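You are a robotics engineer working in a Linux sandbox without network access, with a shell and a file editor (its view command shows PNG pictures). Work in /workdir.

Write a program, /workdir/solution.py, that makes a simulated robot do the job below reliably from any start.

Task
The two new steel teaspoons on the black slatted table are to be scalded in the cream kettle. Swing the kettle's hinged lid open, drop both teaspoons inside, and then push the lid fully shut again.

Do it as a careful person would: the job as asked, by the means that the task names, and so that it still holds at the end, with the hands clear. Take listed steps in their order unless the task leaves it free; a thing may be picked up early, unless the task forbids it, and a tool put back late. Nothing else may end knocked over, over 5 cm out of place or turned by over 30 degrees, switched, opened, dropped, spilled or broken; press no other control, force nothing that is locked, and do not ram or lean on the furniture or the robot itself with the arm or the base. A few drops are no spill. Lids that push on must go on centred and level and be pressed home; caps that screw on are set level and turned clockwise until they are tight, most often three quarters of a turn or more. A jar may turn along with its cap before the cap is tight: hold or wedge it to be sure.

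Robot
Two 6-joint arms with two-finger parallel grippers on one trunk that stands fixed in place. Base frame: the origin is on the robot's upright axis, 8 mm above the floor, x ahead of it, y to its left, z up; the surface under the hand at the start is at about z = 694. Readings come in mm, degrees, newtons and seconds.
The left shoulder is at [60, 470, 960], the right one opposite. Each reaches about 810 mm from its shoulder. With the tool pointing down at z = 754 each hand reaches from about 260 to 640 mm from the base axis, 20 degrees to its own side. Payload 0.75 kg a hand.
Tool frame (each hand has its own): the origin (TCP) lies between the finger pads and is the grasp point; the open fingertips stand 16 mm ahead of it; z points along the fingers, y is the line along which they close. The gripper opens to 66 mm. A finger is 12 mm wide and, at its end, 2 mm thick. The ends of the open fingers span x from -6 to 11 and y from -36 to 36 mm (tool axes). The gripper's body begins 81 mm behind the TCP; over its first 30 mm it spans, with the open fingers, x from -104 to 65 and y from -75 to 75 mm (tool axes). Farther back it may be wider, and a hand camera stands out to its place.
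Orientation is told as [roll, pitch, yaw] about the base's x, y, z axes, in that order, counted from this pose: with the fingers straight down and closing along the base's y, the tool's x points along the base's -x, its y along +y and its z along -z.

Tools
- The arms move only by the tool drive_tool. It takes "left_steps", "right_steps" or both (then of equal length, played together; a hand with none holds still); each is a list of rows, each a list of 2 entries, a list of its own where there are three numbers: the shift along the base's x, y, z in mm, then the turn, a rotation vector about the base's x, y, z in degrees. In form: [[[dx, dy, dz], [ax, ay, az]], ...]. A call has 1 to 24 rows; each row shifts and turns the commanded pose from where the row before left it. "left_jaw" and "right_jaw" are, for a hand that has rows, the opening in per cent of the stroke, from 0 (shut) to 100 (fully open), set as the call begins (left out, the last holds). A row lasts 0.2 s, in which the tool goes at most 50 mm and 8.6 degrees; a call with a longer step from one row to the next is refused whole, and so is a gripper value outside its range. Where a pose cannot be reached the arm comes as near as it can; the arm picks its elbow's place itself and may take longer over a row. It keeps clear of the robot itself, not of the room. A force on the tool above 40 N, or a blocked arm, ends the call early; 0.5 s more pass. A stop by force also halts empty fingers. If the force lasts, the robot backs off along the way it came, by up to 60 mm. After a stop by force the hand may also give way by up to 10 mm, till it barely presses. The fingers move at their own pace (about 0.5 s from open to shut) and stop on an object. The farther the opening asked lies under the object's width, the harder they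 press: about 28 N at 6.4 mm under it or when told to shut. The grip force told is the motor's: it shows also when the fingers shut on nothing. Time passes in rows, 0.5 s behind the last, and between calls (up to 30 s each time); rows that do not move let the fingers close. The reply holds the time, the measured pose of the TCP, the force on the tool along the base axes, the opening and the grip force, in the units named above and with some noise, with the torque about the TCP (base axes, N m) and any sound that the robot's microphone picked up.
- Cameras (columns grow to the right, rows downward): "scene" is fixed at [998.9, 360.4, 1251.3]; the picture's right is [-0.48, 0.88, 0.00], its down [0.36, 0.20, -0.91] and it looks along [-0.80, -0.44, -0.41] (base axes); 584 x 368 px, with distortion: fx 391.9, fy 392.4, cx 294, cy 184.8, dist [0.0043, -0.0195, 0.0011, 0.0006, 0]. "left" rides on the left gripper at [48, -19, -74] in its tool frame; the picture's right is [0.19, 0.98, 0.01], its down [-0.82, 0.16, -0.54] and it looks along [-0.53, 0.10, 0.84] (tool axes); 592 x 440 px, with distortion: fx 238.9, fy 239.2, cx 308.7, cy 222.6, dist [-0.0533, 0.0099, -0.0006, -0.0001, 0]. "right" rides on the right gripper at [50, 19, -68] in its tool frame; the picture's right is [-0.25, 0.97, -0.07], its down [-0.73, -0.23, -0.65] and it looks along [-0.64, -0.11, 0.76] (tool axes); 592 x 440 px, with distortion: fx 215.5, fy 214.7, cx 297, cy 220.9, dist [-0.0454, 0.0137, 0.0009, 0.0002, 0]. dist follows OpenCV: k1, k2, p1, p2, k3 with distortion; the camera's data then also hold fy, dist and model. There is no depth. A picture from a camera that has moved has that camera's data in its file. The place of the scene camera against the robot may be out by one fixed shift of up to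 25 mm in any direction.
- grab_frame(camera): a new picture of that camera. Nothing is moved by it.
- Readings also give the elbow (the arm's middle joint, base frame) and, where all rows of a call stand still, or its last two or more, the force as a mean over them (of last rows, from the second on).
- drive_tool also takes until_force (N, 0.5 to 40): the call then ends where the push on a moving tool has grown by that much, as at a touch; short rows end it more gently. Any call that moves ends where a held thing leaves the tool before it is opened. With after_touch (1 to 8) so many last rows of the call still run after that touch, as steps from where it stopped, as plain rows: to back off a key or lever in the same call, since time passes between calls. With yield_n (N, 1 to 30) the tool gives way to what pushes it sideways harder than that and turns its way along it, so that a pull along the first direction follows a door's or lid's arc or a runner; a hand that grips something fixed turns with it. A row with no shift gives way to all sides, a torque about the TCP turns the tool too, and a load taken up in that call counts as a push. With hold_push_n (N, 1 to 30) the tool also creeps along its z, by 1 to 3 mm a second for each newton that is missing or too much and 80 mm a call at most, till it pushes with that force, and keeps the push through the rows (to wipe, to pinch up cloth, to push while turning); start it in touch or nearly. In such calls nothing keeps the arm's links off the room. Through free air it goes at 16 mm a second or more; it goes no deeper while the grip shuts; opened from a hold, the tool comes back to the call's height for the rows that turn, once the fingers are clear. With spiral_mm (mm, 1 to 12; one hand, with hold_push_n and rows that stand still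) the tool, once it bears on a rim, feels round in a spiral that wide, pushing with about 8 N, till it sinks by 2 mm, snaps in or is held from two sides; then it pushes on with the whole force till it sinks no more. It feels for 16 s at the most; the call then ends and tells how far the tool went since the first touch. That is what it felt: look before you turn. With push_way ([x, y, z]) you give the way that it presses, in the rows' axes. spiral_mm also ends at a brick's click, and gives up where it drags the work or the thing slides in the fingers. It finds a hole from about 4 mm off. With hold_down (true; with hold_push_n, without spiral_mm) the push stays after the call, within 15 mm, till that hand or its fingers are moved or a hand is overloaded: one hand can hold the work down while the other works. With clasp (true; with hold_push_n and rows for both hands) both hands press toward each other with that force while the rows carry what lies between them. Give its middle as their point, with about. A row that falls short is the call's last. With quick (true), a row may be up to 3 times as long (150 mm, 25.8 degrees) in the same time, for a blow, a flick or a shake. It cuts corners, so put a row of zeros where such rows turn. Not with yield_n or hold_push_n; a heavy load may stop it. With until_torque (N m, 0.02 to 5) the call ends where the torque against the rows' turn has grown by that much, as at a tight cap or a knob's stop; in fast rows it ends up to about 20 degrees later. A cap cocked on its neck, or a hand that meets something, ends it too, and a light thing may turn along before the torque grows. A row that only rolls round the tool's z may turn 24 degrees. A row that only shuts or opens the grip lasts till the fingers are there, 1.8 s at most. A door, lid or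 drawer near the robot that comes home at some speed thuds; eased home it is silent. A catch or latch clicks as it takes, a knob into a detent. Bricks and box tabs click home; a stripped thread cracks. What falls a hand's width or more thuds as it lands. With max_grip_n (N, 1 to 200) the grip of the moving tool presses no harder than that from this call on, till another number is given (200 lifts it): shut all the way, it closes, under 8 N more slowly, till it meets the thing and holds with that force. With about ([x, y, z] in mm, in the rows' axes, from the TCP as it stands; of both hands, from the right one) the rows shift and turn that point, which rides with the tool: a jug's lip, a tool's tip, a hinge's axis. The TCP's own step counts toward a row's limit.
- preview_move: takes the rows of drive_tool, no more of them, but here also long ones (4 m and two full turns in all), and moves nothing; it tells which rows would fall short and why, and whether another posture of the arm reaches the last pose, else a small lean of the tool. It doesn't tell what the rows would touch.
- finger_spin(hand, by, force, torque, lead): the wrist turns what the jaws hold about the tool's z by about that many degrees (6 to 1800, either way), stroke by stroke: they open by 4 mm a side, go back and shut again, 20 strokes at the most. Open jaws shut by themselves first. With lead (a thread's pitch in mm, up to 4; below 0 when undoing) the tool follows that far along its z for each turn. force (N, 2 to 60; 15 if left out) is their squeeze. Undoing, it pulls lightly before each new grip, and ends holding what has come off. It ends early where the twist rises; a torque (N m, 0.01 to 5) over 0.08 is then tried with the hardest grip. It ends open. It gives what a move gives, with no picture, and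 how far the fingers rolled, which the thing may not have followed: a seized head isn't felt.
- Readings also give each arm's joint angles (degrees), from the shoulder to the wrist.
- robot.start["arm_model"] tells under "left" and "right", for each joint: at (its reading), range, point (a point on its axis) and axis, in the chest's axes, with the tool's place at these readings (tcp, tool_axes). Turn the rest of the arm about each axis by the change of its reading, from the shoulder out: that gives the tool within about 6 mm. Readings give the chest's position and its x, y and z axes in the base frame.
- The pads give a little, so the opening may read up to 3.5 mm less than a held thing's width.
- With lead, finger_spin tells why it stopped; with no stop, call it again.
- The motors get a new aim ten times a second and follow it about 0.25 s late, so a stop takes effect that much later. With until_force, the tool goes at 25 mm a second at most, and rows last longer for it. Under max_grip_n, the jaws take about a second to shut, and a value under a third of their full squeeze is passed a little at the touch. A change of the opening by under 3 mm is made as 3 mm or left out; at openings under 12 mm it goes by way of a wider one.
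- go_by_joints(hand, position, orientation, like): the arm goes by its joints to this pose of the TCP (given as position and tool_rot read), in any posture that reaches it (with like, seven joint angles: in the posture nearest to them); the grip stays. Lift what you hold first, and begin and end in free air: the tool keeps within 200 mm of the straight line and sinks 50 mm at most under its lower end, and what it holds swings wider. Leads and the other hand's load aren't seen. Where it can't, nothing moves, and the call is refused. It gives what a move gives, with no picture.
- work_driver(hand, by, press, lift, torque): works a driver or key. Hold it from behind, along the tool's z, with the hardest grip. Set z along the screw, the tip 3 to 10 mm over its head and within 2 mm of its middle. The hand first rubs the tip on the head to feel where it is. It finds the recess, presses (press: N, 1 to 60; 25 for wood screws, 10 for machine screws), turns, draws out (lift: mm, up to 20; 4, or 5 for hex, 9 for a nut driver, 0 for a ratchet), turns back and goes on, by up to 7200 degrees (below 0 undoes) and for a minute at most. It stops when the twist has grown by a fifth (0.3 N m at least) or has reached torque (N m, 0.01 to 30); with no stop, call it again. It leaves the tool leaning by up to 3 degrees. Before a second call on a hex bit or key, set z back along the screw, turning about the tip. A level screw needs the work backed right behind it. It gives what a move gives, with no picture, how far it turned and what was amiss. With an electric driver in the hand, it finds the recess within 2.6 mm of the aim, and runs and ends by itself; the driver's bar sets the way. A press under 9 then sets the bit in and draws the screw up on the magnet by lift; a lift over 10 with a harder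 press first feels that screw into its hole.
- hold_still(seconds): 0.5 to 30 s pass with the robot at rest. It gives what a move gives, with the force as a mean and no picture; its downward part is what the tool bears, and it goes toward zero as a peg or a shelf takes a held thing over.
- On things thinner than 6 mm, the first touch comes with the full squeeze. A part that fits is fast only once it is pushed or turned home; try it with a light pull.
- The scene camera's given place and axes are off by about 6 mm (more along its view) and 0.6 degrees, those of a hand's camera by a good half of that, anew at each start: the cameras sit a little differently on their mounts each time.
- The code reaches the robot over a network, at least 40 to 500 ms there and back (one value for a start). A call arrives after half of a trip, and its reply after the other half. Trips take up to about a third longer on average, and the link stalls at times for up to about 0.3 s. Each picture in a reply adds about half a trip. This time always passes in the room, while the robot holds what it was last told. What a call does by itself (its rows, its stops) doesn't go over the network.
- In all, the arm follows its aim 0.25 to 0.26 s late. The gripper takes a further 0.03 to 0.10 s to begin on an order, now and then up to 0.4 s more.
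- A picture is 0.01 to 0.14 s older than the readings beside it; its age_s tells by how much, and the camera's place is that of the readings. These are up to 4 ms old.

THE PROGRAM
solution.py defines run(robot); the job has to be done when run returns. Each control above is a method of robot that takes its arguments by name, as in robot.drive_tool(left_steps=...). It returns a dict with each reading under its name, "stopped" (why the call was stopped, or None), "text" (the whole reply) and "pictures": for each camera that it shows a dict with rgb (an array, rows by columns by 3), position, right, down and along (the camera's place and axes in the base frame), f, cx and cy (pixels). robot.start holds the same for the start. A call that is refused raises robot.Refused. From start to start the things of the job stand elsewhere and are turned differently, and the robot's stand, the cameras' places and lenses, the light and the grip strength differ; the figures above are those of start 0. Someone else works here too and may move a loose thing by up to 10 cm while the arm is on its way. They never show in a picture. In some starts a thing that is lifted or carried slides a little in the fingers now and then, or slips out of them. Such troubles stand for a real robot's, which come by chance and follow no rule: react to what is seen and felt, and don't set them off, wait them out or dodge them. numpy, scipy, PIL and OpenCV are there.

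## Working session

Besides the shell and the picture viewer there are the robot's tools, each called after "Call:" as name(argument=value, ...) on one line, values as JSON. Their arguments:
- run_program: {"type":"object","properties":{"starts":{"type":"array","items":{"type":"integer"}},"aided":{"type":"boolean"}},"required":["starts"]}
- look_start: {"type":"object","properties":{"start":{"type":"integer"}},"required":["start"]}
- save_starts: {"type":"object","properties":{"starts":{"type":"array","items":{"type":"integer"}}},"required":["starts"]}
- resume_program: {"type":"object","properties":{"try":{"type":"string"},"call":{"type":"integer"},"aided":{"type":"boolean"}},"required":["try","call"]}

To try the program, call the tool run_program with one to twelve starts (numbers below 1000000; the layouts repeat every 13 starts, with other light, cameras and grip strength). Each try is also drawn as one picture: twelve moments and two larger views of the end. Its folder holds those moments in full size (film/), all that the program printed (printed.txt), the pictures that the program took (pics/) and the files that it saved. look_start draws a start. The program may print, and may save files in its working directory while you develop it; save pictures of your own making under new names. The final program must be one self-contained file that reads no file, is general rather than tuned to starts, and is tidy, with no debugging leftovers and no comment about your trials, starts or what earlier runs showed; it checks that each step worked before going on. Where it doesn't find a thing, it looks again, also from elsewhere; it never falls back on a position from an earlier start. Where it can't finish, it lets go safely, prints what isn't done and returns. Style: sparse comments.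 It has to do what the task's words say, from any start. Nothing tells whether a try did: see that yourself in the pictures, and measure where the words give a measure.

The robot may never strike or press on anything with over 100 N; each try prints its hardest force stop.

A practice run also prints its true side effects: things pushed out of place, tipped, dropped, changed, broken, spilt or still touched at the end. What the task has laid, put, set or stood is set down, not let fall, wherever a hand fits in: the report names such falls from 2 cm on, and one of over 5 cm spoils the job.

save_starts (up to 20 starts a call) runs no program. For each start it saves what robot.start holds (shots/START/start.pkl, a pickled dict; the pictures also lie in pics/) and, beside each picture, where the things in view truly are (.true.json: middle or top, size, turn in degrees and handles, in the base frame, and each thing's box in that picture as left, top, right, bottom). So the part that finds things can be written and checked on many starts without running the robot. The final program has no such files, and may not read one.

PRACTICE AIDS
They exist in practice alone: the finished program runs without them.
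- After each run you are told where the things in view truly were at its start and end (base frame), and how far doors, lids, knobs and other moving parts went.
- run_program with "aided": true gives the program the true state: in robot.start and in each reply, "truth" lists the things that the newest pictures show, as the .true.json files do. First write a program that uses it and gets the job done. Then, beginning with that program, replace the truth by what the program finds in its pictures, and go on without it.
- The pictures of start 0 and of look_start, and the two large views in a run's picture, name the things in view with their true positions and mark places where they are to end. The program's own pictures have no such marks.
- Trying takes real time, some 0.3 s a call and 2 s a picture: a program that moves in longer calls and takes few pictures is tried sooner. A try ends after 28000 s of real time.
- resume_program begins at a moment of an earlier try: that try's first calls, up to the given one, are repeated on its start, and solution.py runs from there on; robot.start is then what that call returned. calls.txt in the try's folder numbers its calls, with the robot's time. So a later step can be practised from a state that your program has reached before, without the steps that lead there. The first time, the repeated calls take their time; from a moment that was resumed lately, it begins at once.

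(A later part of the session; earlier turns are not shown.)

```bash
cd /workdir && cat src/h_job.py
```

```text
# The job

EMPTY = 0.7
# A harder squeeze can roll the flat handle over between the pads.
SPOON_SQUEEZE = 10


class Job(Rig):
    def __init__(self, robot):
        super().__init__(robot)
        self.inside = self.maybe_inside = 0

    @property
    def surely_left(self):
        return self.inside + self.maybe_inside < 2

    def attempt(self, step, tries):
        for left in reversed(range(tries)):
            try:
                return step()
            except (Trouble, self.robot.Refused) as trouble:
                if not left:
                    raise
                print(f"Trying again: {trouble}")
                self.stand_back()

    def let_go(self, arm):
        """Ease off, open the fingers and leave by the way they came."""
        if arm.way_out is not None:
            (way, opening), arm.way_out = arm.way_out, None
            arm.relax()
            arm.open_to(opening)
            arm.line(arm.p + arm.R @ way)

    def stand_back(self):
        for arm in self.arms:
            if arm.hold is not None and arm.opening < EMPTY:
                # A spoon that slipped over the mouth may be inside; a search of the table settles it.
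                self.maybe_inside += length((arm.p - self.kettle.p)[:2]) < 110
                arm.hold, arm.load, self.spoons, self.likely = None, (), [], arm.p * [1, 1, 0]
        for move in (self.let_go, self.put_spoon_back, self.park, self.park):
            for arm in sorted(self.arms, key=lambda arm: -arm.p[2]):
                try:
                    move(arm)
                except (Trouble, self.robot.Refused) as trouble:
                    print(f"While standing back: {trouble}")

    def reach_for(self, arm, pose, opening, back):
        """Bring the fingers to pose(0) on the kettle by way of pose(back), looking as they near it."""
        p, R = pose(back)
        arm.travel(p, R)
        arm.open_to(opening)
        arm.way_out = (p - pose(0)[0]) @ R, opening
        for distance, within in ((back / 2, 3.0), (0, 1.5)):
            if self.check_kettle() > 18:
                raise Trouble("the kettle has moved")
            self.align(arm, self.hand_view(arm))
            self.handled |= not distance
            arm.settle(*pose(distance), within)

    def reach_knob(self, arm, hold):
        self.reach_for(arm, lambda back: knob_pose(self.kettle, hold, self.kettle.lid, back), KNOB_OPENING, 45)

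    def pinch(self, arm, what):
        arm.grip(0)
        if not 17 < arm.opening < 30:
            raise Trouble(f"the fingers missed the {what}")

    def slide_kettle(self, goal):
        plan = plan_slide(self.arms, self.kettle, goal)
        if plan is None:
            raise Trouble("the kettle's handle is out of reach")
        arm, way = plan
        self.park(self.other(arm))
        self.reach_for(arm, lambda back: handle_pose(self.kettle, way, back), HANDLE_OPENING, HOLDING_BACK)
        self.pinch(arm, "handle")
        poses = [handle_pose(self.kettle.toward(goal, share), way) for share in np.linspace(0.1, 1, 10)]
        self.kettle = self.kettle.toward(goal, 1)
        arm.drive([arm.joints(p + 3 * UP, R) for p, R in poses], 5)
        self.let_go(arm)
        self.check_lid()

    def unlatch(self, puller, holder):
        """Pull harder little by little, holding the kettle down the firmer, till the lid comes up."""
        height = puller.p[2]
        for _ in range(24):
            puller.strain(2)
            if puller.p[2] > height + 5:
                puller.strained = 0.0
                return
            if puller.push < -33:
                break
            if holder.push < min(4 - puller.push, 25):
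                holder.strain(-3.0)
        raise Trouble("the lid's catch did not give")

    def swing(self, arm, hold, start, end):
        """A light pinch lets the knob turn in the fingers, and a slightly low arc keeps the kettle on the table."""
        arm.grip(0, 8)
        angles = np.linspace(start, end, int(abs(end - start) / 6) + 2)[1:]
        for stretch in np.array_split(angles, len(angles) // 5 + 1):
            poses = [knob_pose(self.kettle, hold, angle) for angle in stretch]
            arm.drive([arm.joints(p - 3 * UP, R) for p, R in poses], 5)
            self.kettle = self.kettle.with_lid(stretch[-1])
            if arm.opening < 8:
                raise Trouble("the knob slipped out of the fingers")

    def open_lid(self):
        if self.check_lid():
            return
        for limit in (1.6, 2.2, 2.2):
            plan = plan_opening(self.arms, self.kettle, limit)
            goal = None if plan else handier_place(self.arms, self.kettle, self.table, self.obstacles())
            if goal is None:
                break
            self.slide_kettle(goal)
        plan = plan or plan_opening(self.arms, self.kettle)
        if plan is None:
            raise Trouble("the two arms cannot both reach the kettle")
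        puller, hold, holder, way = plan
        self.park(puller)
        self.reach_for(holder, lambda back: spout_pose(self.kettle, way, back), 0, HOLDING_BACK)
        if not holder.press(16):
            raise Trouble("the kettle is not held down")
        self.reach_knob(puller, hold)
        self.pinch(puller, "knob")
        self.unlatch(puller, holder)
        holder.relax()
        self.swing(puller, hold, 5, LID_AJAR)
        self.let_go(holder)
        self.park(holder)
        self.swing(puller, hold, LID_AJAR, LID_OPEN + 1)
        self.let_go(puller)
        if not self.check_lid():
            raise Trouble("the lid did not stay open")
        self.sounds = ""

    def choose_hold(self, place):
        options = []
        for arm in self.arms:
            for cost, hold in spoon_holds(arm, place, self.kettle.distance):
                options.append((-cost - min(plan_drop(arm, self.kettle, spoon_balls(hold))[0], RELAY_COST), arm, hold))
        if not options:
            raise Trouble("a teaspoon lies out of reach")
        return best_first(options)[0][1:]

    def view_spoon(self, arm, hold, place):
        """A view from just before the grip or, where the arm can't go there, from farther off."""
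        def worth(cameras, sees):
            spoon = placed(SPOON_BALLS[:, :3], place)[0]
            return sees(spoon).mean(1) * clear_sight(cameras, spoon, self.kettle).mean(1)

        p, R = spoon_look_pose(place, hold)
        if not np.isfinite(pose_cost(arm, p[None], R[None], self.kettle.distance, STROKE)[0]):
            return self.look_at(place * [1, 1, 0], 240, worth, [arm])
        self.park(self.other(arm))
        arm.open_to(STROKE)
        arm.travel(p, R)
        return self.hand_view(arm)

    def eye_spoon(self, place):
        """Look closely till the spoon is where the hand expects it. Returns the arm, its hold and the place."""
        for _ in range(4):
            arm, hold = self.choose_hold(place)
            view = self.view_spoon(arm, hold, place)
            found = [(score - length(seen[:2] - place[:2]) / 500, seen)
                     for score, seen in self.spoons_in(view, place, [170, 170])
                     if score > SPOON_SEEN or same_spoon(seen, place)]
            if not found:
                return None
            expected, place = place, best_first(found)[0][1]
            if same_spoon(place, expected) and np.isfinite(spoon_cost(arm, place, hold[None], self.kettle.distance)[0]):
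                return arm, hold, place
        return None

    def pick(self, arm, hold, place):
        """After meeting the table the next grip is a little higher, after finding nothing a little lower."""
        p, R = spoon_pose(place, hold)
        arm.open_to(SPOON_OPENING)
        arm.travel(p + 40 * UP, R)
        arm.way_out = 70 * R[2], SPOON_OPENING
        try:
            arm.settle(p + (18 + arm.trim) * UP, R, 2.5)
            arm.settle(p + arm.trim * UP, R, 2.0, 8)
            arm.grip(0, SPOON_SQUEEZE)
        except Trouble:
            arm.trim += 4
            raise
        if not EMPTY < arm.opening < 12:
            arm.trim += 3 if arm.opening > EMPTY else -1.5
            raise Trouble("the fingers missed the teaspoon")
        arm.way_out, arm.hold, arm.load, arm.picked_at = None, hold, spoon_balls(hold), place
        self.maybe_inside = min(self.maybe_inside, 1 - self.inside)
        arm.line(p + 80 * UP, R, 12)

    def check_grip(self, arm):
        if arm.opening < EMPTY:
            raise Trouble("the teaspoon slipped out of the fingers")

    def release(self, arm, opening, way_out):
        self.check_grip(arm)
        self.sounds = ""
        arm.grip(opening)
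        arm.hold, arm.load, arm.way_out = None, (), (way_out @ arm.R, opening)

    def lay_down(self, arm, place):
        p, R = spoon_pose(place, arm.hold * [1, 0, 1, 1])
        arm.travel(p + 70 * UP, R)
        arm.settle(p + 15 * UP, R, 3)
        arm.settle(p + arm.trim * UP, R, 2, 6)
        self.release(arm, SPOON_OPENING, 70 * UP)
        self.spoons.insert(0, place)
        self.let_go(arm)

    def put_spoon_back(self, arm):
        if arm.hold is not None:
            self.lay_down(arm, arm.picked_at)

    def deliver(self, arm):
        """Drop the held spoon in, or lay it ready for the other arm. It stays held if the kettle has moved."""
        self.check_grip(arm)
        cost, above, p, R = plan_drop(arm, self.kettle, arm.load)
        if cost > RELAY_COST and cost > plan_drop(self.other(arm), self.kettle, arm.load)[0]:
            place = plan_relay(arm, self.other(arm), arm.hold, self.kettle, self.table, self.obstacles())
            if place is not None:
                self.lay_down(arm, place)
                return
        if not np.isfinite(cost):
            raise Trouble("the kettle's mouth is out of reach")
        arm.travel(above, R, 28)
        if self.check_kettle() > 12:
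            return
        arm.settle(above, R, 3)
        arm.settle(p, R, 3, 10)
        self.release(arm, DROP_OPENING, above - p)
        if "thud" not in self.sounds:
            arm.grip(DROP_OPENING + 12)
        self.inside += "thud" in self.sounds
        self.maybe_inside += "thud" not in self.sounds
        self.let_go(arm)

    def next_spoon(self):
        """The arm, its hold and the place for a teaspoon that lies on the table, or None."""
        self.spoons = self.spoons[:2 - self.inside - self.maybe_inside]
        for afresh in (False, True):
            if afresh:
                self.survey(2 - self.inside, SPOON_LIKELY if self.surely_left else SPOON_SURE)
            while self.spoons:
                target = self.eye_spoon(self.spoons.pop(0))
                if target:
                    return target
        return None

    def load_spoons(self):
        for _ in range(20):
            carrier = next((arm for arm in self.arms if arm.hold is not None), None)
            if carrier:
                self.deliver(carrier)
                continue
            if self.inside == 2:
                return
            self.open_lid()
            target = self.next_spoon()
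            if target:
                self.pick(*target)
            elif self.surely_left:
                raise Trouble("a teaspoon is not found")
            else:
                return
        raise Trouble("the teaspoons do not get into the kettle")

    def shut_lid(self):
        top = LID_OPEN if self.check_lid() else 0
        cost, arm, hold = plan_swing(self.arms, self.kettle, top)
        if not np.isfinite(cost):
            raise Trouble("the lid is out of reach")
        self.park(self.other(arm))
        self.reach_knob(arm, hold)
        if self.kettle.open:
            self.pinch(arm, "knob")
            self.swing(arm, hold, self.kettle.lid, 4)
            arm.grip(KNOB_OPENING)
        arm.way_out = 50 * arm.R[2], KNOB_OPENING
        arm.line(*knob_pose(self.kettle, hold, 0), 6)
        arm.press(26, lambda: "click" in self.sounds)
        self.let_go(arm)
        if self.check_lid() or "click" not in self.sounds:
            raise Trouble("the lid has not clicked home")

    def put_kettle_back(self):
        for _ in range(3):
            if self.kettle.apart(self.home) < 25:
                return
            self.slide_kettle(self.home)
        raise Trouble("the kettle is not back in its place")

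    def tidy_up(self):
        for arm in self.arms:
            self.put_spoon_back(arm)
        if self.home:
            self.check_lid()
            self.put_kettle_back()


def run(robot):
    job = Job(robot)
    work = [("check the cameras", job.calibrate, 2), ("find the kettle", job.agree_on_kettle, 4),
            ("find the teaspoons", lambda: job.survey(2), 2), ("open the lid", job.open_lid, 7),
            ("drop both teaspoons in", job.load_spoons, 8), ("push the lid shut", job.shut_lid, 5)]
    for steps in (work, [("leave things in their places", job.tidy_up, 4)]):
        try:
            while steps:
                job.attempt(*steps[0][1:])
                print(f"Done: {steps.pop(0)[0]}.")
        except (Trouble, robot.Refused) as trouble:
            print(f"Giving up: {trouble}. Not done: {', '.join(step[0] for step in steps)}.")
        job.stand_back()
```

```bash
cd /workdir && cat src/a_geom.py src/b_view.py src/c_kettle.py
```

```text
"""Open the kettle's lid, drop both teaspoons inside and push the lid shut.

Lengths are mm, angles degrees. Things are placed by x and y of the base frame
and by their height above the table top.
"""
from itertools import product

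import cv2
import numpy as np
from scipy.optimize import least_squares
from scipy.spatial import cKDTree
from scipy.spatial.transform import Rotation

UP = np.array([0.0, 0.0, 1.0])
STILL = [[0.0, 0.0, 0.0], [0.0, 0.0, 0.0]]


class Trouble(Exception):
    pass


# Geometry

def unit(v):
    v = np.asarray(v, float)
    return v / np.linalg.norm(v, axis=-1, keepdims=True)


def length(v):
    return np.linalg.norm(v, axis=-1)


def turn(vector):
    return Rotation.from_rotvec(vector, degrees=True).as_matrix()


def about(axis, angle):
    """Turns about x, y or z by any array of angles."""
    cross = np.cross(np.eye(3), np.eye(3)["xyz".index(axis)])
    a = np.radians(angle)[..., None, None]
    return np.eye(3) + np.sin(a) * cross + (1 - np.cos(a)) * (cross @ cross)


def inverse(R):
    return np.swapaxes(R, -1, -2)


def turn_of(matrix):
    return Rotation.from_matrix(matrix).as_rotvec(degrees=True)


def heading(angle):
    a = np.radians(angle)
    return np.stack([np.cos(a), np.sin(a), 0 * a], -1)


def bearing(v):
    return np.degrees(np.arctan2(v[..., 1], v[..., 0]))


def wrap(angle):
    return (angle + 180) % 360 - 180


def pointing(yaw, lean=0.0, side=0.0):
    """Tool axes with the camera facing yaw and the fingers leaning that way from straight down."""
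    return about("z", yaw) @ about("x", side) @ about("y", 180 - lean)


def from_segment(points, a, b):
    along = np.subtract(b, a)
    share = np.clip((points - a) @ along / (along @ along), 0, 1)
    return length(points - a - share[..., None] * along)


def grid(*axes):
    return np.stack(np.meshgrid(*axes, indexing="ij"), -1).reshape(-1, len(axes)).astype(float)


def span(half, step):
    n = int(round(half / step))
    return np.arange(-n, n + 1) * float(step)


def segments(lines):
    return np.vstack([line[:-1] for line in lines]), np.vstack([line[1:] for line in lines])


def placed(points, places):
    """A thing's points for each row of x, y, yaw and, optionally, height."""
    places = np.atleast_2d(places)
    origins = np.column_stack([places[:, :2], places[:, 3:4].sum(1)])
    return origins[:, None] + np.atleast_2d(points) @ about("z", -places[:, 2])


def patch(middle, reach, step, height):
    """Rows and columns of points round a place, reaching that far along and across its yaw."""
    along, across = span(reach[0], step), span(reach[1], step)
    return placed(grid(along, across, [height]), middle[:3]).reshape(len(along), len(across), 3)


def best_first(scored):
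    return sorted(scored, key=lambda item: -item[0])


def climb(score, x, step, halvings=4):
    """Maximise a score that takes a batch of parameter rows."""
    moves = grid(*[[0, -1, 1]] * len(x)) * step
    for _ in range(40):
        scores = score(x + moves)
        best = scores.argmax()
        x = x + moves[best]
        if best == 0:
            moves, halvings = moves / 2, halvings - 1
            if not halvings:
                break
    return x, float(scores[best])


def weakest_first(evidence, stretches, fading):
    """A mean of each row in which its weakest stretches count most."""
    means = evidence.reshape(len(evidence), stretches, -1).mean(2)
    return np.average(np.sort(means), 1, fading ** np.arange(stretches))


def in_batches(score, rows):
    return np.concatenate([score(rows[i:i + 2000]) for i in range(0, len(rows), 2000)])


# Cameras

SLAT_PITCH, SLAT_GAP = 57.0, 7.0
# Outline of a finger as its hand's camera sees it: tool axes, y from the inner face.
FINGER = np.array([[13.3, 12.9, -9.6], [8.4, 1.2, 15.9], [8.4, 0.2, 15.9], [-1.4, 0.0, 15.3], [-19.9, 5.2, -34.6]])


def sample(image, uv):
    return cv2.remap(image, uv.astype(np.float32), None, cv2.INTER_LINEAR)


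def blurred(image, sigma):
    return cv2.GaussianBlur(image, (0, 0), sigma)


def edge_field(image, clear):
    """Edge directions as doubled angles, with faint and strong edges weighted alike."""
    smooth = blurred(image, 0.8)
    gx, gy = cv2.Scharr(smooth, -1, 1, 0) / 32, cv2.Scharr(smooth, -1, 0, 1) / 32
    energy = gx * gx + gy * gy
    peak = cv2.dilate(energy, cv2.getStructuringElement(cv2.MORPH_ELLIPSE, (5, 5)))
    weight = clear / (peak + 4 * np.median(energy[clear > 0]) + 2e-5)
    return np.dstack([gx * gx - gy * gy, 2 * gx * gy]) * weight[..., None]


class View:
    def __init__(self, picture):
        self.rgb = np.asarray(picture["rgb"], np.float32)
        self.log = np.log(self.rgb.mean(2) + 15)
        self.p = np.array(picture["position"], float)
        axes = np.column_stack([picture["right"], picture["down"], picture["along"]])
        self.R = Rotation.from_matrix(axes).as_matrix()
        self.K = np.array([[picture["f"], 0, picture["cx"]],
                           [0, picture.get("fy", picture["f"]), picture["cy"]], [0, 0, 1.0]])
        self.dist = np.array(picture.get("dist", np.zeros(5)), float)
        self.clear = np.zeros(self.log.shape, np.float32)
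        self.clear[2:-2, 2:-2] = 1
        self.fields = {}
        rows, cols = self.log.shape
        corners = self.rays([[0, 0], [cols, 0], [0, rows], [cols, rows]]) @ self.R
        self.widest = np.max(1 / corners[:, 2] ** 2 - 1)

    def project(self, points):
        q = (points - self.p) @ self.R
        depth = np.maximum(q[..., 2], 1.0)
        x, y = q[..., 0] / depth, q[..., 1] / depth
        k1, k2, p1, p2, k3 = self.dist
        r2 = x * x + y * y
        inside = np.minimum(r2, min(self.widest, 4.5))
        gain = 1 + inside * (k1 + inside * (k2 + inside * k3))
        fade = inside / (r2 + 1e-12)
        u = x * gain + fade * (2 * p1 * x * y + p2 * (r2 + 2 * x * x))
        v = y * gain + fade * (2 * p2 * x * y + p1 * (r2 + 2 * y * y))
        return np.stack([self.K[0, 0] * u + self.K[0, 2], self.K[1, 1] * v + self.K[1, 2]], -1)

    def rays(self, uv):
        uv = np.asarray(uv, float).reshape(-1, 1, 2)
        flat = cv2.undistortPointsIter(uv, self.K, self.dist, None, None, (3, 30, 1e-6)).reshape(-1, 2)
        return unit(np.column_stack([flat, np.ones(len(flat))]) @ self.R.T)

    def edges(self, blur):
        if blur not in self.fields:
            self.fields[blur] = blurred(np.dstack([edge_field(self.log, self.clear), self.clear]), blur)
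        return self.fields[blur]

    def blur_for(self, size, point):
        """The blur in pixels that spans size mm at that point."""
        return float(np.clip(np.round(2 * size * self.K[0, 0] / max((point - self.p) @ self.R[:, 2], 50)) / 2, 1, 6))

    def support(self, starts, ends, blur, chance=0.0):
        """How much better than chance each short line in space lies along an edge; 0 where it is hidden."""
        a, b = self.project(starts), self.project(ends)
        du, dv = np.moveaxis(b - a, -1, 0)
        field = sample(self.edges(blur), (a + b) / 2)
        along = (field[..., 0] * (dv * dv - du * du) - 2 * field[..., 1] * du * dv) / (du * du + dv * dv + 1e-9)
        return along - chance * field[..., 2]

    def in_tool(self, p, R):
        self.p, self.R = (self.p - p) @ R, R.T @ self.R
        return self

    def find_mount(self, opening):
        """How well the fingers' outline fits, and the place in tool axes from which it looks so."""
        lines = [np.linspace(FINGER[i], FINGER[i + 1], 23)[1:-1] + [0, opening / 2, 0] for i in (0, 2, 3)]
        starts, ends = segments(lines + [line * [1, -1, 1] for line in lines])

        def score(shifts, blur=0.6):
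            return weakest_first(self.support(starts + shifts[:, None], ends + shifts[:, None], blur), 6, 0.7)

        layers = [grid(span(12, 1.5), span(12, 1.5), [depth]) @ self.R.T for depth in span(17.5, 2.5)]
        merit, shift = best_first(climb(score, layer[score(layer, 2.5).argmax()], 0.5)[::-1] for layer in layers)[0]
        return merit, self.p - shift

    def hide_fingers(self, opening):
        rows, cols = self.log.shape
        outline = np.vstack([[24, 45, -34], FINGER + [1, -1, 1], [-28, 6, -58]]) + [0, opening / 2, 0]
        for side in (1, -1):
            uv = self.project(outline * [1, side, 1])
            far = cols / 2 + side * cols
            uv = np.vstack([uv, [uv[-1, 0], 2 * rows], [far, 2 * rows], [far, uv[0, 1]]])
            cv2.fillPoly(self.clear, [np.round(uv).astype(np.int32)], 0)
        self.fields.clear()

    def hide_balls(self, middles, radii, nearer_than):
        depths = (middles - self.p) @ self.R[:, 2]
        for uv, radius, depth in zip(self.project(middles), radii, depths):
            if radius < depth < (nearer_than - self.p) @ self.R[:, 2]:
                cv2.circle(self.clear, (int(uv[0]), int(uv[1])), int(self.K[0, 0] * radius / depth) + 2, 0, -1)
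        self.fields.clear()

    def sees(self, points):
        """Whether points are in the picture and not behind the fingers."""
        return sample(self.clear, self.project(points)) > 0.99

    def slat_edges(self, yaws, tilt, height):
        """End rays and pixel lengths of the straight edges along the slats, and their common direction."""
        image = np.clip((self.log - np.log(15)) * 105, 0, 255).astype(np.uint8)
        found = cv2.createLineSegmentDetector(cv2.LSD_REFINE_STD, 0.8, 0.6, 1.5).detect(image)[0]
        if found is None:
            return None
        found = found.reshape(-1, 2, 2)
        a, b = self.rays(found[:, 0]), self.rays(found[:, 1])
        size = length(found[:, 0] - found[:, 1])
        keep = (size > 9) & (np.maximum(a[:, 2], b[:, 2]) < -0.12) & (sample(self.clear, found.mean(1)[None])[0] > 0.5)
        on_table = self.p[:2] + height * (a + b)[:, :2] / np.maximum(-(a + b)[:, 2:], 0.1)
        keep &= (on_table[:, 0] > 0) & (length(on_table) < 1500)
        a, b, size = a[keep], b[keep], size[keep]

        def misfit(directions):
            normals = unit(np.cross(a + b, directions[:, None]))
            return (normals * a).sum(2) / length(a - b) * size

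        def votes(angles):
            off = misfit(heading(angles[:, 0]) + np.radians(angles[:, 1:]) * UP) / (0.3 + 0.006 * size)
            return (np.minimum(size, 80) * np.exp(-off ** 2)).sum(1)

        angles = grid(yaws, span(tilt, 0.5))
        (yaw, rise), _ = climb(votes, angles[in_batches(votes, angles).argmax()], 0.25, 3)
        along = unit(heading(yaw) + np.radians(rise) * UP)
        keep = np.abs(misfit(along[None])[0]) < 0.6 + 0.004 * size
        return (a[keep], b[keep], size[keep], along) if keep.sum() >= 12 else None

    def fit_slats(self, yaws, tilt, height, doubt):
        """How many pixels of edge keep the slats' even spacing, the table's axes and the camera's height."""
        found = self.slat_edges(yaws, tilt, height)
        if found is None:
            return 0, None, None
        a, b, size, along = found
        across = unit(np.cross(UP, along))
        axes = np.column_stack([along, across, np.cross(along, across)])
        fan = np.arctan2((a + b) @ axes[:, 1], -(a + b) @ axes[:, 2])
        weight = size * (np.abs(fan) < 1.2)
        tries = grid(span(tilt, 0.25), height + span(doubt, 0.5))
        offsets = tries[:, 1:] * np.tan(fan - np.radians(tries[:, :1]))
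        rhythm = (weight * np.exp(2j * np.pi * offsets / SLAT_PITCH)).sum(1) / (weight.sum() + 1e-9)
        best = (np.abs(rhythm) - 0.02 * ((tries[:, 1] - height) / doubt) ** 2 - 0.0003 * tries[:, 0] ** 2).argmax()
        if abs(rhythm[best]) < 0.5:
            return 0, None, None
        axes = axes @ turn([tries[best, 0], 0, 0])
        rays, weight = np.vstack([a, b]) @ axes, np.sqrt(np.tile(np.minimum(weight, 80), 2) / 20)

        def residuals(v):
            r = rays @ turn(v[:3])
            off = (v[3] * r[:, 1] / -r[:, 2] - v[4] + SLAT_PITCH / 2) % SLAT_PITCH - SLAT_PITCH / 2
            pixel = v[3] * np.hypot(r[:, 1], r[:, 2]) / r[:, 2] ** 2 / self.K[0, 0]
            error = (np.abs(off) - np.hypot(SLAT_GAP / 2, v[5] * pixel)) / np.hypot(0.6 * pixel, 0.4)
            return np.r_[weight * np.sign(error) * np.sqrt(np.log1p(error ** 2)), 3 * (v[5] - 1)]

        phase = np.angle(rhythm[best]) / (2 * np.pi) * SLAT_PITCH
        guess = [0, 0, 0, tries[best, 1], phase, 1]
        v = least_squares(residuals, guess, x_scale=[0.2, 0.2, 0.2, 1, 1, 0.3], max_nfev=40).x
        return abs(rhythm[best]) * size.sum(), axes @ turn(v[:3]), v[3]

    def table_front(self, yaw):
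        """How far from the robot's axis the slats begin."""
        points = patch([*(300 * heading(yaw)[:2]), yaw], [200, 700], 2, 0)
        phases = np.exp(2j * np.pi * points[0] @ heading(yaw + 90) / SLAT_PITCH)
        rhythm = np.abs(self.support(points, points + heading(yaw), 1.0) @ phases)
        return points[np.argmax(rhythm > rhythm.max() / 2), 0] @ heading(yaw)


class Table:
    """Its slats run along yaw and begin at the front edge."""

    def __init__(self, yaw):
        self.yaw, self.R, self.front = yaw, about("z", yaw), None

    def place(self, along, across):
        """The place that far from the robot's axis, with the slats' yaw."""
        return self.R @ [along, across, self.yaw]

    def from_edge(self, points):
        return points @ self.R[:, 0] - self.front


# The kettle, in its own axes: x from its middle toward the handle

HINGE = np.array([60.4, 0.0, 199.0])
KNOB = np.array([-14.1, 0.0, 222.0])
RIM = 197.0
CHANCE = 0.12
LID_AJAR, LID_OPEN = 18.0, 82.0
# The angles at which the lid can rest.
LID_DOWN, LID_UP = (0.0,), (LID_OPEN, 79.0, 76.0)


class Kettle:
    def __init__(self, x, y, yaw, lid=0.0):
        self.p, self.yaw, self.lid = np.array([x, y, 0.0]), yaw, lid
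        self.R, self.open = about("z", yaw), bool(lid > 60)

    def apart(self, other):
        """How far it stands from another place, a turn counting as at its wall."""
        return max(length(self.p - other.p), 1.4 * abs(wrap(self.yaw - other.yaw)))

    def at(self, place):
        return Kettle(*place[:2], self.yaw, self.lid)

    def with_lid(self, angle):
        return Kettle(*self.p[:2], self.yaw, angle)

    def toward(self, other, share):
        x, y, _ = self.p + share * (other.p - self.p)
        return Kettle(x, y, self.yaw + share * wrap(other.yaw - self.yaw), self.lid)

    def lid_axes(self, angle):
        return self.R @ about("y", angle)

    def on_lid(self, point, angle):
        return self.p + self.R @ HINGE + self.lid_axes(angle) @ (point - HINGE)

    def from_body(self, points):
        q = (points - self.p) @ self.R
        radius, z = length(q[..., :2]), q[..., 2]
        wall = from_segment(np.stack([radius, z], -1), [78, 0], [55, RIM - 3]) - 4
        switch = heading(-62.0)
        return np.minimum.reduce([
            np.where((radius < 70) & (z < 80), -1, wall),
            from_segment(q, [-60, 0, 180], [-70, 0, 184]) - 15,
            from_segment(q, [66, 0, 178], [112, 0, 174]) - 13,
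            from_segment(q, [118, 0, 170], [125, 0, 45]) - 14,
            from_segment(q, 80 * switch + 22 * UP, 108 * switch + 22 * UP) - 18])

    def from_lid(self, points, angle):
        q = ((points - self.p) @ self.R - HINGE) @ about("y", angle) + HINGE
        beside = np.maximum(np.maximum(length(q[..., :2]) - 53, -40 - q[..., 0]), 0)
        return np.minimum(np.hypot(beside, q[..., 2] - 203) - 7, length(q - KNOB) - 11)

    def distance(self, points):
        return np.minimum(self.from_body(points), self.from_lid(points, self.lid))

    def hide_in(self, view):
        circle = heading(np.arange(0, 360, 15))
        parts = [np.vstack([84 * circle, 64 * circle + 203 * UP, [-88, 0, RIM]]) @ self.R.T + self.p,
                 np.array([self.on_lid(point, self.lid) for point in [*(62 * circle + 200 * UP), KNOB]])]
        for part in parts:
            uv = view.project(part[(part - view.p) @ view.R[:, 2] > 20])
            if len(uv) > 2:
                cv2.fillConvexPoly(view.clear, cv2.convexHull(uv.astype(np.int32)), 0)
        view.fields.clear()


def top_outline(lid):
    """The spout, the hinge and the lid with its knob at that angle, and the mouth where the lid is off it."""
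    def ring(radius, angles, middle):
        return heading(angles) * np.reshape(radius, (-1, 1)) + middle

    a = np.linspace(-38, 38, 25)
    outer, inner = np.exp(-(a / 14.6) ** 2), np.exp(-(a / 16.7) ** 2)
    fixed = [ring(57.3 + 26.4 * outer, 180 + a, np.outer(199 - 5.4 * outer, UP)),
             ring(56.9 + 19.7 * inner, 180 + a, RIM * UP),
             np.linspace([58.1, -13, 198], [58.1, 13, 198], 6)]
    if lid > 20:
        fixed.append(ring(57.3, np.linspace(-138, 138, 50), RIM * UP))
    moving = [ring(58.4, np.linspace(-138, 138, 50), [-1.4, 0, 199.8]),
              ring(10.3, np.linspace(0, 360, 25), KNOB + 2 * UP),
              np.linspace([-44.3, -33, 200.4], [-44.3, 33, 200.4], 14)]
    return segments(fixed + [(line - HINGE) @ about("y", -lid) + HINGE for line in moving])


def body_support(view, places, blur):
    to_camera = view.p[:2] - places[:, :2]
    slope = (58.5 - 78.8) / 180
    half = np.degrees(np.arccos(np.clip((78.8 + slope * view.p[2]) / length(to_camera).mean(), -1, 0.99)))
    arc = heading(np.linspace(-half, half, 18))
    foot, top = 78.8 * arc + 17.3 * UP, 58.5 * arc + RIM * UP
    facing = np.column_stack([places[:, :2], bearing(to_camera), places[:, 3]])
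    lines = segments([foot, top, np.linspace(foot[0], top[0], 15), np.linspace(foot[-1], top[-1], 15)])
    return view.support(*(placed(points, facing) for points in lines), blur, CHANCE) * min(1, half / 70) ** 2


def handle_support(view, places, blur):
    lines = segments([np.linspace([66, 0, 178.7], [102, 0, 178.7], 8), np.linspace([120.6, 0, 150], [124.5, 0, 75], 9)])
    starts, ends = (placed(points, places) for points in lines)
    sight = view.p - starts
    beside = 9.6 * unit(np.cross(ends - starts, sight))
    to_axis = places[:, None, :2] - starts[..., :2]
    share = np.clip((to_axis * sight[..., :2]).sum(-1) / length(sight[..., :2]) ** 2, 0, 1)[..., None]
    hidden = (length(share * sight[..., :2] - to_axis) < 65) & ((starts + 0.5 * share * sight)[..., 2] < RIM)
    return np.hstack([~hidden * view.support(starts + side, ends + side, blur, CHANCE) for side in (beside, -beside)])


def kettle_score(view, places, lid, blur):
    top = view.support(*(placed(points, places) for points in top_outline(lid)), blur, CHANCE)
    return np.hstack([top, body_support(view, places, blur), handle_support(view, places, blur)]).sum(1) / 230


def find_kettle(view, middle, reach, yaws, lid_states, trust=0.0):
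    """The best fit of the kettle's outline: its score, its x, y, yaw and height, and the lid's angle."""
    def surprise(rows):
        return ((rows - [*middle[:2], np.mean(yaws), 0]) / [80, 80, 50, 70]) ** 2 @ [trust, trust, trust, 1 + 4 * trust]

    def refined(place, lid, blur, step):
        place, score = climb(lambda rows: kettle_score(view, rows, lid, blur) - surprise(rows), place, step, 3)
        return score, place, lid

    wide = view.blur_for(3.0, [*middle[:2], RIM])
    spots = patch(middle, reach, 4, 0).reshape(-1, 3) @ np.eye(3, 4)
    rim = segments([57.5 * heading(np.linspace(0, 360, 61)) + 199 * UP])
    roundness = in_batches(lambda rows: body_support(view, rows, wide).sum(1)
                           + view.support(*(placed(points, rows) for points in rim), wide).sum(1), spots)
    tries = (spots[np.argsort(-roundness)[:80], None] + grid([0], [0], yaws, [0])).reshape(-1, 4)
    fits = []
    for lids in lid_states:
        places = tries[np.argsort(-in_batches(lambda rows: kettle_score(view, rows, lids[0], wide), tries))]
        for _ in range(5):
            fits += [refined(refined(places[0], lid, wide, 2.0)[1], lid, 0.6, 1.0) for lid in lids]
            away = places - places[0]
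            places = places[np.maximum(length(away[:, :2]), np.abs(wrap(away[:, 2]))) > 12]
            if not len(places):
                break
    return best_first(fits)[0]


def fit_near(view, kettle, lids):
    return find_kettle(view, kettle.p, [16, 16], kettle.yaw + span(8, 4), [lids], 1.0)


def refit(view, kettle, lids):
    """The fit near its last place, unless there is a clearly better one farther off."""
    near = fit_near(view, kettle, lids)
    far = find_kettle(view, kettle.p, [128, 128], kettle.yaw + span(12, 6), [lids])
    return far if far[0] > max(near[0] + 0.03, KETTLE_SEEN) else near
```

```bash
cd /workdir && cat src/d_spoon.py src/e_arm.py
```

```text
# A teaspoon, in its own axes: x from its middle toward the bowl. Its place is x, y and yaw.

BOWL = np.array([48.8, 0.0, 8.4])
# Half width and height above the table along the handle.
SPOON_HANDLE = np.array([[-68, -55, -35, -15, 5, 15, 25],
                         [4.4, 4.4, 4, 3, 2.3, 2.3, 3.2],
                         [2.6, 4.7, 8.2, 12, 13, 13.5, 10]])
SPOON_BALLS = np.array([[-63, 0, 3, 7], [-40, 0, 7, 6], [-15, 0, 11, 6],
                        [10, 0, 12, 6], [38, 0, 6, 14], [58, 0, 6, 13]])


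def spoon_outline(face_down=False):
    """The bowl's rim and the handle's two edges, all anticlockwise."""
    oval = heading(np.linspace(-160, 160, 36))
    bowl = oval * [22.3, 14.6, 0] * (1 - oval[:, :1] * [0, 0.15, 0]) + BOWL
    x = np.linspace(24, -69, 22)
    edge = np.stack([x, *(np.interp(x, SPOON_HANDLE[0], row) for row in SPOON_HANDLE[1:])], 1)
    for line in (bowl, edge) if face_down else ():
        line[:, 2] = 15 - line[:, 2] - 0.07 * line[:, 0]
    return bowl, edge, edge[::-1] * [1, -1, 1]


def spoon_score(view, outline, places, blur):
    """Is there an edge with something bright inside it all round the outline?"""
    starts, ends = segments(outline)
    outward = unit(np.cross(ends - starts, UP))
    inside = view.project(placed(starts - np.where(starts[:, :1] > 26, 5, 2) * outward, places))
    outside = view.project(placed(starts + 6 * outward, places))
    gleam = np.clip(sample(view.log, inside) - sample(view.log, outside), -0.15, 0.3) * sample(view.clear, outside)
    return weakest_first(view.support(placed(starts, places), placed(ends, places), blur) + gleam, 11, 0.8)


def steel_bonus(view, outline, place):
    """Steel is brighter than the slats and glints in the bowl; a gap between slats runs on past the handle's end."""
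    def level(points, share):
        return np.percentile(sample(view.log, view.project(placed(np.vstack(points), place))), share)

    bowl, left, right = outline
    inside = [BOWL + (bowl - BOWL) * [scale, scale, 1] for scale in (0.2, 0.45, 0.7, 0.9)]
    outside = [BOWL + (bowl - BOWL) * [scale, scale, 1] for scale in (1.35, 1.6)]
    glint = min(level(inside, 95) - level(inside, 40), 0.6)
    bright = [level(inside, 35) - level(outside, 65),
              level([left * [1, y, 1] for y in (-0.5, 0, 0.5)], 30) - level([left + [0, 7, 0], right - [0, 7, 0]], 65)]
    beyond = segments([np.linspace([-76, y, 2], [-130, y, 0], 12) for y in (-3.5, 3.5)])
    fan = place + grid([0], [0], span(2, 0.5))
    runs_on = view.support(*(placed(points, fan) for points in beyond), 1.0).mean(1).max(initial=0)
    return np.clip(bright, -0.2, 0.4) @ [0.3, 0.15] + 0.45 * glint - 0.35 * runs_on


def bright_ovals(view, middle, reach, count):
    """Spots on the table that could be a spoon's bowl."""
    cell = 2.0
    table = patch(middle, np.add(reach, 32), cell, BOWL[2])
    clear = cv2.erode(view.sees(table).astype(np.float32), np.ones((5, 5)))
    if not clear.any():
        return []
    flat = sample(view.log, view.project(table))
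    ground = cv2.medianBlur((flat * 45).astype(np.uint8), 41) / np.float32(45)
    layers = blurred(np.dstack([edge_field(flat, clear), clear * np.clip(3 * (flat - ground), 0, 1)]), 0.8)
    best = 0
    for yaw in range(0, 360, 24):
        rim = ((spoon_outline()[0] - BOWL) @ about("z", yaw))[:, :2] / cell + 16
        shape = cv2.fillPoly(np.zeros((33, 33), np.uint8), [(16 * rim).astype(np.int32)], 255, cv2.LINE_AA, 4)
        shape = shape / np.float32(255)
        pattern = np.dstack([edge_field(shape, np.ones_like(shape)), shape - blurred(shape, 3)])
        best = np.maximum(best, cv2.matchTemplate(layers, pattern, cv2.TM_CCORR))
    peaks = (best == cv2.dilate(best, np.ones((9, 9)))) & (best > 1)
    return table[16:-16, 16:-16][peaks][np.argsort(-best[peaks])[:count]]


def overlap(a, b):
    apart = length(placed(SPOON_BALLS[:, :3], a)[0, :, None] - placed(SPOON_BALLS[:, :3], b)[0])
    return apart[-2:, -2:].min() < 15 or (apart.min(1) < 15).sum() >= 4


def distinct(fits):
    kept = []
    for score, place in best_first(fits):
        if not any(overlap(place, other) for _, other in kept):
            kept.append((score, place))
    return kept


def fit_spoon(view, place, face_down=False):
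    def sharp_score(rows):
        return spoon_score(view, outline, rows, 0.6) - (rows[:, 3] / 25) ** 2 - 0.05 * face_down

    outline, blur = spoon_outline(face_down), view.blur_for(2.0, [*place[:2], 0])
    place, _ = climb(lambda rows: spoon_score(view, outline, rows, blur), place, 2.0, 2)
    place, score = climb(sharp_score, np.r_[place, 0], 1.0, 3)
    return score + steel_bonus(view, outline, place[:3]), place[:3]


def find_spoons(view, middle, reach):
    """Scores and places of what looks like a teaspoon, best first."""
    yaws, rough = np.arange(-180, 180, 2.0), []
    for spot in bright_ovals(view, middle, reach, 60):
        places = np.column_stack([(spot - BOWL[0] * heading(yaws))[:, :2], yaws])
        scores = spoon_score(view, spoon_outline(), places, view.blur_for(2.0, spot))
        peaks = (scores > np.roll(scores, 1)) & (scores > np.roll(scores, -1))
        rough += best_first(zip(scores[peaks], places[peaks]))[:3]
    fits = [fit_spoon(view, place) for _, place in best_first(rough)[:36]]
    for (_, place), slide, flip, face_down in product(distinct(fits)[:3], span(16, 8), (0, 180), (False, True)):
        fits.append(fit_spoon(view, place + slide * heading(place[2]) + [0, 0, flip], face_down))
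    return distinct(fits)


def pale_things(view, middle, reach):
    """Points of the table that something broad and pale covers."""
    table = patch(middle, reach, 3, 15)
    flat, seen = sample(view.log, view.project(table)), view.sees(table)
    pale = seen & (flat > np.median(flat[seen]) + 0.8)
    return table[::3, ::3][cv2.morphologyEx(pale.astype(np.uint8), cv2.MORPH_OPEN, np.ones((5, 5)))[::3, ::3] > 0]


def same_spoon(a, b):
    return length(a[:2] - b[:2]) < 30 and abs(wrap(a[2] - b[2])) < 15


def agreed(sightings):
    """Places from several views, weighted by how clearly and how often they showed."""
    ranked = []
    for place in (place for found in sightings for _, place in found):
        if not any(same_spoon(place, other) for _, other in ranked):
            weights = [max([score - 0.5 for score, other in found if same_spoon(place, other)], default=0)
                       for found in sightings]
            ranked.append((sum(weights), place))
    return best_first(ranked)


# Arms

STROKE = 66.0
FINGERTIP = np.array([3.5, 0.0, 16.0])
PLATFORM_FRONT, PLATFORM_TOP, PLATFORM_BOTTOM = 200.0, 840.0, 760.0
CLUTTER_HEIGHT = 40.0
CRANK = 11.23
LIMITS = np.array([[-125, -60, 42, -125, 12, -170], [125, 66, 160, 125, 122, 170]])
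DETOURS = grid([0, -12, 12, -25, 25], [0, -4, -8, -16, -30, -48], [0, 12, 30], [0], [0, 25], [0])
# How far the joints' readings and the camera's three axes tend to be out.
DOUBTS = np.array([1.5, 0.6, 0.8, 3, 2, 3, 0.4, 0.4, 0.4])
# How far a joint's aim has to lead it before friction lets it move.
SLACK = np.array([0.12, 1.3, 0.35, 0.0, 0.13, 0.0])
# Degrees that a joint gives per N m.
GIVE = np.array([0.5, 0.33, 0.2, 1.0, 0.5, 1.0])
# Balls (x, y, z, radius in tool axes) that enclose one finger and the rest of the hand.
FINGER_BALLS = np.array([[3.5, 2, 11, 5], [2, 5, -2, 9], [1, 8, -17, 14], [0, 13, -36, 21], [0, 16, -62, 27]])
HAND_BALLS = np.array([[0, 48, -92, 27], [0, -48, -92, 27], [0, 0, -105, 36], [0, 0, -150, 38], [0, 0, -195, 38],
                       [-50, 0, -105, 26], [-82, 0, -102, 29], [45, 0, -86, 28]])


class Arm:
    def __init__(self, rig, name, table_z):
        self.rig, self.name = rig, name
        model = rig.robot.start["arm_model"][name]
        points = np.array(model["point"])
        self.shoulder = points[1] + rig.reply["chest position"]
        self.side = np.sign(self.shoulder[1])
        self.upper, self.fore, self.hand = length(np.diff([*points[1::2], model["tcp"]], axis=0))
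        self.origin, self.offsets, self.mount_turn, self.sightings = table_z * UP, np.zeros(6), np.zeros(3), []
        self.lead, self.strained, self.trim = np.zeros(6), 0.0, 0.0
        self.eye = self.way_out = self.hold = self.picked_at = None
        self.load = ()

    def read(self, key):
        return np.array(self.rig.reply[f"{self.name}_{key}"], float)

    @property
    def told(self):
        """The tool's pose as the motors tell it."""
        R = Rotation.from_euler("xyz", self.read("tool_rot"), degrees=True).as_matrix()
        return self.read("position"), R @ pointing(0)

    @property
    def q(self):
        p, R = self.told
        return self.joints(p - self.origin, R) + self.offsets

    @property
    def p(self):
        return self.links(self.q)[2]

    @property
    def R(self):
        return self.links(self.q)[3]

    @property
    def opening(self):
        return float(self.read("gripper_width"))

    @property
    def push(self):
        return float(self.read("wrist_force")[2])

    def joints(self, p, R):
        wrist = p + self.origin - self.hand * R[..., 2] - self.shoulder
        reach = length(wrist)
        bend = np.arccos(np.clip((reach ** 2 - self.upper ** 2 - self.fore ** 2) / (2 * self.upper * self.fore), -1, 1))
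        lift = np.arccos(wrist[..., 2] / reach) - np.angle(self.upper + self.fore * np.exp(1j * bend))
        waist, shoulder, elbow = bearing(wrist), np.degrees(lift) - CRANK, np.degrees(bend) + CRANK
        W = inverse(about("z", waist) @ about("y", shoulder + elbow)) @ R
        pitch = np.degrees(np.arccos(np.clip(W[..., 2, 2], -1, 1)))
        return np.stack([waist, shoulder, elbow, bearing(W[..., 2]), pitch, bearing(W[..., 2, :] * [-1, 1, 1])], -1)

    def links(self, q):
        """Elbow, wrist, TCP and tool axes at these joint angles."""
        waist = about("z", q[..., 0])
        fore = waist @ about("y", q[..., 1] + q[..., 2])
        R = fore @ about("z", q[..., 3]) @ about("y", q[..., 4]) @ about("z", q[..., 5])
        elbow = self.shoulder - self.origin + self.upper * (waist @ about("y", q[..., 1] + CRANK))[..., 2]
        wrist = elbow + self.fore * fore[..., 2]
        return elbow, wrist, wrist + self.hand * R[..., 2], R

    def camera(self, q, mount_turn):
        p, R = self.links(q)[2:]
        R = R @ turn(mount_turn)
        return p + R @ self.eye.p, R @ self.eye.R

    def learn(self, axes, height):
        """Fit the joints' offsets and the table's height to the camera's axes and heights seen so far."""
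        self.sightings.append((self.q - self.offsets, axes, height))
        readings, axes, heights = map(np.array, zip(*self.sightings))

        def residuals(v):
            p, R = self.camera(readings + v[:6], v[6:9])
            return np.r_[turn_of(R @ inverse(axes)).ravel() / 0.25, (p[:, 2] - v[9] - heights) / 1.5, v[:9] / DOUBTS]

        guess = np.r_[self.offsets, self.mount_turn, 0]
        v = least_squares(residuals, guess, loss="soft_l1", x_scale=np.r_[DOUBTS, 10]).x
        self.offsets, self.mount_turn, self.origin = v[:6], v[6:9], self.origin + v[9] * UP

    def ease(self, p, R):
        """Degrees to the nearest joint limit; negative where the pose is out of reach."""
        q = self.joints(p, R) - self.offsets
        return np.minimum(q - LIMITS[0], LIMITS[1] - q).min(-1)

    def balls(self, q, opening=None, load=()):
        """Middles and radii of balls round the forearm and hand, and the fingers if their opening is given."""
        elbow, wrist, p, R = self.links(q)
        parts = [HAND_BALLS, np.reshape(load, (-1, 4))]
        if opening is not None:
            parts += [(FINGER_BALLS + [0, opening / 2, 0, 0]) * [1, side, 1, 1] for side in (1, -1)]
        parts = np.vstack(parts)
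        fore = wrist[..., None, :] + np.linspace(0.2, 0.8, 4)[:, None] * (elbow - wrist)[..., None, :]
        return np.concatenate([fore, p[..., None, :] + parts[:, :3] @ inverse(R)], -2), np.r_[[38] * 4, parts[:, 3]]

    def bulk(self):
        return self.balls(self.q, self.opening)

    def clearance(self, q, obstacle, opening=None, load=()):
        middles, radii = self.balls(q, opening, load)
        x, z = middles[..., 0], middles[..., 2] + self.origin[2]
        platform = np.hypot(np.maximum(x - PLATFORM_FRONT, 0), z - np.clip(z, PLATFORM_BOTTOM, PLATFORM_TOP))
        return (np.minimum(obstacle(middles), platform) - radii).min(-1)

    def call(self, rows, **options):
        self.rig.reply = self.rig.listen(self.rig.robot.drive_tool(**{f"{self.name}_steps": rows}, **options))
        if self.rig.reply["stopped"]:
            for arm in self.rig.arms:
                arm.lead, arm.strained = np.zeros(6), 0.0
            raise Trouble(self.rig.reply["stopped"].split(";")[0])

    def grip(self, opening, force=200):
        self.call([STILL] * 4, max_grip_n=force, **{f"{self.name}_jaw": 100 * opening / STROKE})

    def open_to(self, opening):
        if abs(self.opening - opening) > 4:
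            self.grip(opening)

    def divided(self, path, pace):
        """Joint waypoints at most pace mm and 7 degrees of the tool apart."""
        points = [path[0]]
        for a, b in zip(path, path[1:]):
            p, R = self.links(np.linspace(a, b, 9))[2:]
            steps = 8 * max(length(np.diff(p, axis=0)).max() / pace, length(turn_of(R[1:] @ inverse(R[:-1]))).max() / 7)
            points += list(np.linspace(a, b, int(steps) + 2)[1:])
        return np.array(points)

    def rows(self, path):
        p, R = self.links(path - self.offsets)[2:]
        rows = []
        for shift, spin in zip(np.diff(p, axis=0), turn_of(R[1:] @ inverse(R[:-1]))):
            n = int(max(length(shift) / 48, length(spin) / 8.4)) + 1
            rows += [[(shift / n).tolist(), (spin / n).tolist()]] * n
        return rows

    def drive(self, path, pace):
        path = self.divided([self.q, *path], pace)
        leads = [self.lead]
        for step in np.diff(path, axis=0):
            leads.append(np.clip(leads[-1] + 4 * step, -SLACK, SLACK))
        rows = self.rows(path + leads) + [STILL]
        self.lead = np.zeros(6)
        for i in range(0, len(rows), 24):
            self.call(rows[i:i + 24])
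        self.lead = leads[-1]

    def line(self, p, R=None, pace=20.0):
        R = self.R if R is None else R
        shares = np.linspace(0, 1, int(length(p - self.p) / 18) + 2)[1:, None]
        self.drive(self.joints(self.p + shares * (p - self.p), turn(shares * turn_of(R @ self.R.T)) @ self.R), pace)

    def settle(self, p, R, within=1.5, pace=20.0):
        for _ in range(5):
            if length(p - self.p) < within and length(turn_of(R @ self.R.T)) < within + 0.5:
                break
            self.line(p, R, pace)
        if length(p - self.p) > 15:
            raise Trouble(f"the {self.name} hand does not get to its place")

    def strain(self, force):
        """Pull upward by about that many newtons more, or press down if negative, giving way to the sides."""
        sideways = self.read("wrist_force") * [1, 1, 0]
        pull = force * UP + 0.3 * sideways * (1 - 10 / max(length(sideways), 10))
        torques = np.degrees(self.links(self.q + np.eye(6))[2] - self.p) @ pull / 1000
        self.call(self.rows(np.linspace(self.q, self.q + torques * GIVE, 3)) + [STILL] * 2)
        self.lead = np.sign(torques) * SLACK
        self.strained += force

    def relax(self):
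        while abs(self.strained) > 1:
            self.strain(-np.clip(self.strained, -12, 12))
            self.lead = -self.lead

    def press(self, force, done=lambda: False):
        """Bear down till it is done or the force reads that much. Returns whether something took the push."""
        lowest = self.p[2] - 25
        for _ in range(18):
            self.strain(-3.0)
            if done() or self.push > force:
                return True
            if self.p[2] < lowest:
                break
        return False

    def travel(self, p, R, pace=36.0):
        """Go to a pose through free air, raising, drawing in and swinging the arm as far as the way needs it."""
        def gaps(q):
            things = self.clearance(q, lambda points: self.rig.from_things(points, self), self.opening, self.load)
            table = self.clearance(q, lambda points: points[..., 2] - CLUTTER_HEIGHT, self.opening, self.load)
            return np.stack([things, table], -1)

        def room(*path):
            """What is left over the wanted gaps, which narrow toward the way's ends."""
            q = self.divided(path, 15)
            wanted = end_gaps - 3 + 0.25 * length(self.links(q)[2] - ends)[..., None]
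            return (gaps(q) - wanted.min(0, initial=35)).min()

        def risk(q):
            """A load is carried low and over the table."""
            if not len(self.load):
                return 0
            tool = self.links(q)[2]
            return [0.1, 1] @ np.maximum([tool[:, 2] - max(p[2], self.p[2]), 40 - self.rig.table.from_edge(tool)], 0)

        start, end = self.q, self.joints(p, R)
        ends, end_gaps = np.array([[self.p], [p]]), gaps(np.array([[start], [end]]))
        for wanted in (0, -8, -20):
            if room(start, end) >= wanted:
                return self.drive([end], pace)
            outs, ins = ([via for via in np.clip(q + DETOURS, *LIMITS) if room(q, via) >= wanted] for q in (start, end))
            first, second = np.reshape(list(product(outs, ins)), (-1, 2, 6)).swapaxes(0, 1)
            cost = length(first - start) + length(second - end) + sum(map(risk, np.linspace(first, second, 3)))
            for i in np.argsort(cost)[:3000]:
                if room(first[i], second[i]) >= wanted:
                    return self.drive([first[i], second[i], end], pace)
        raise Trouble(f"no free way for the {self.name} arm")
```

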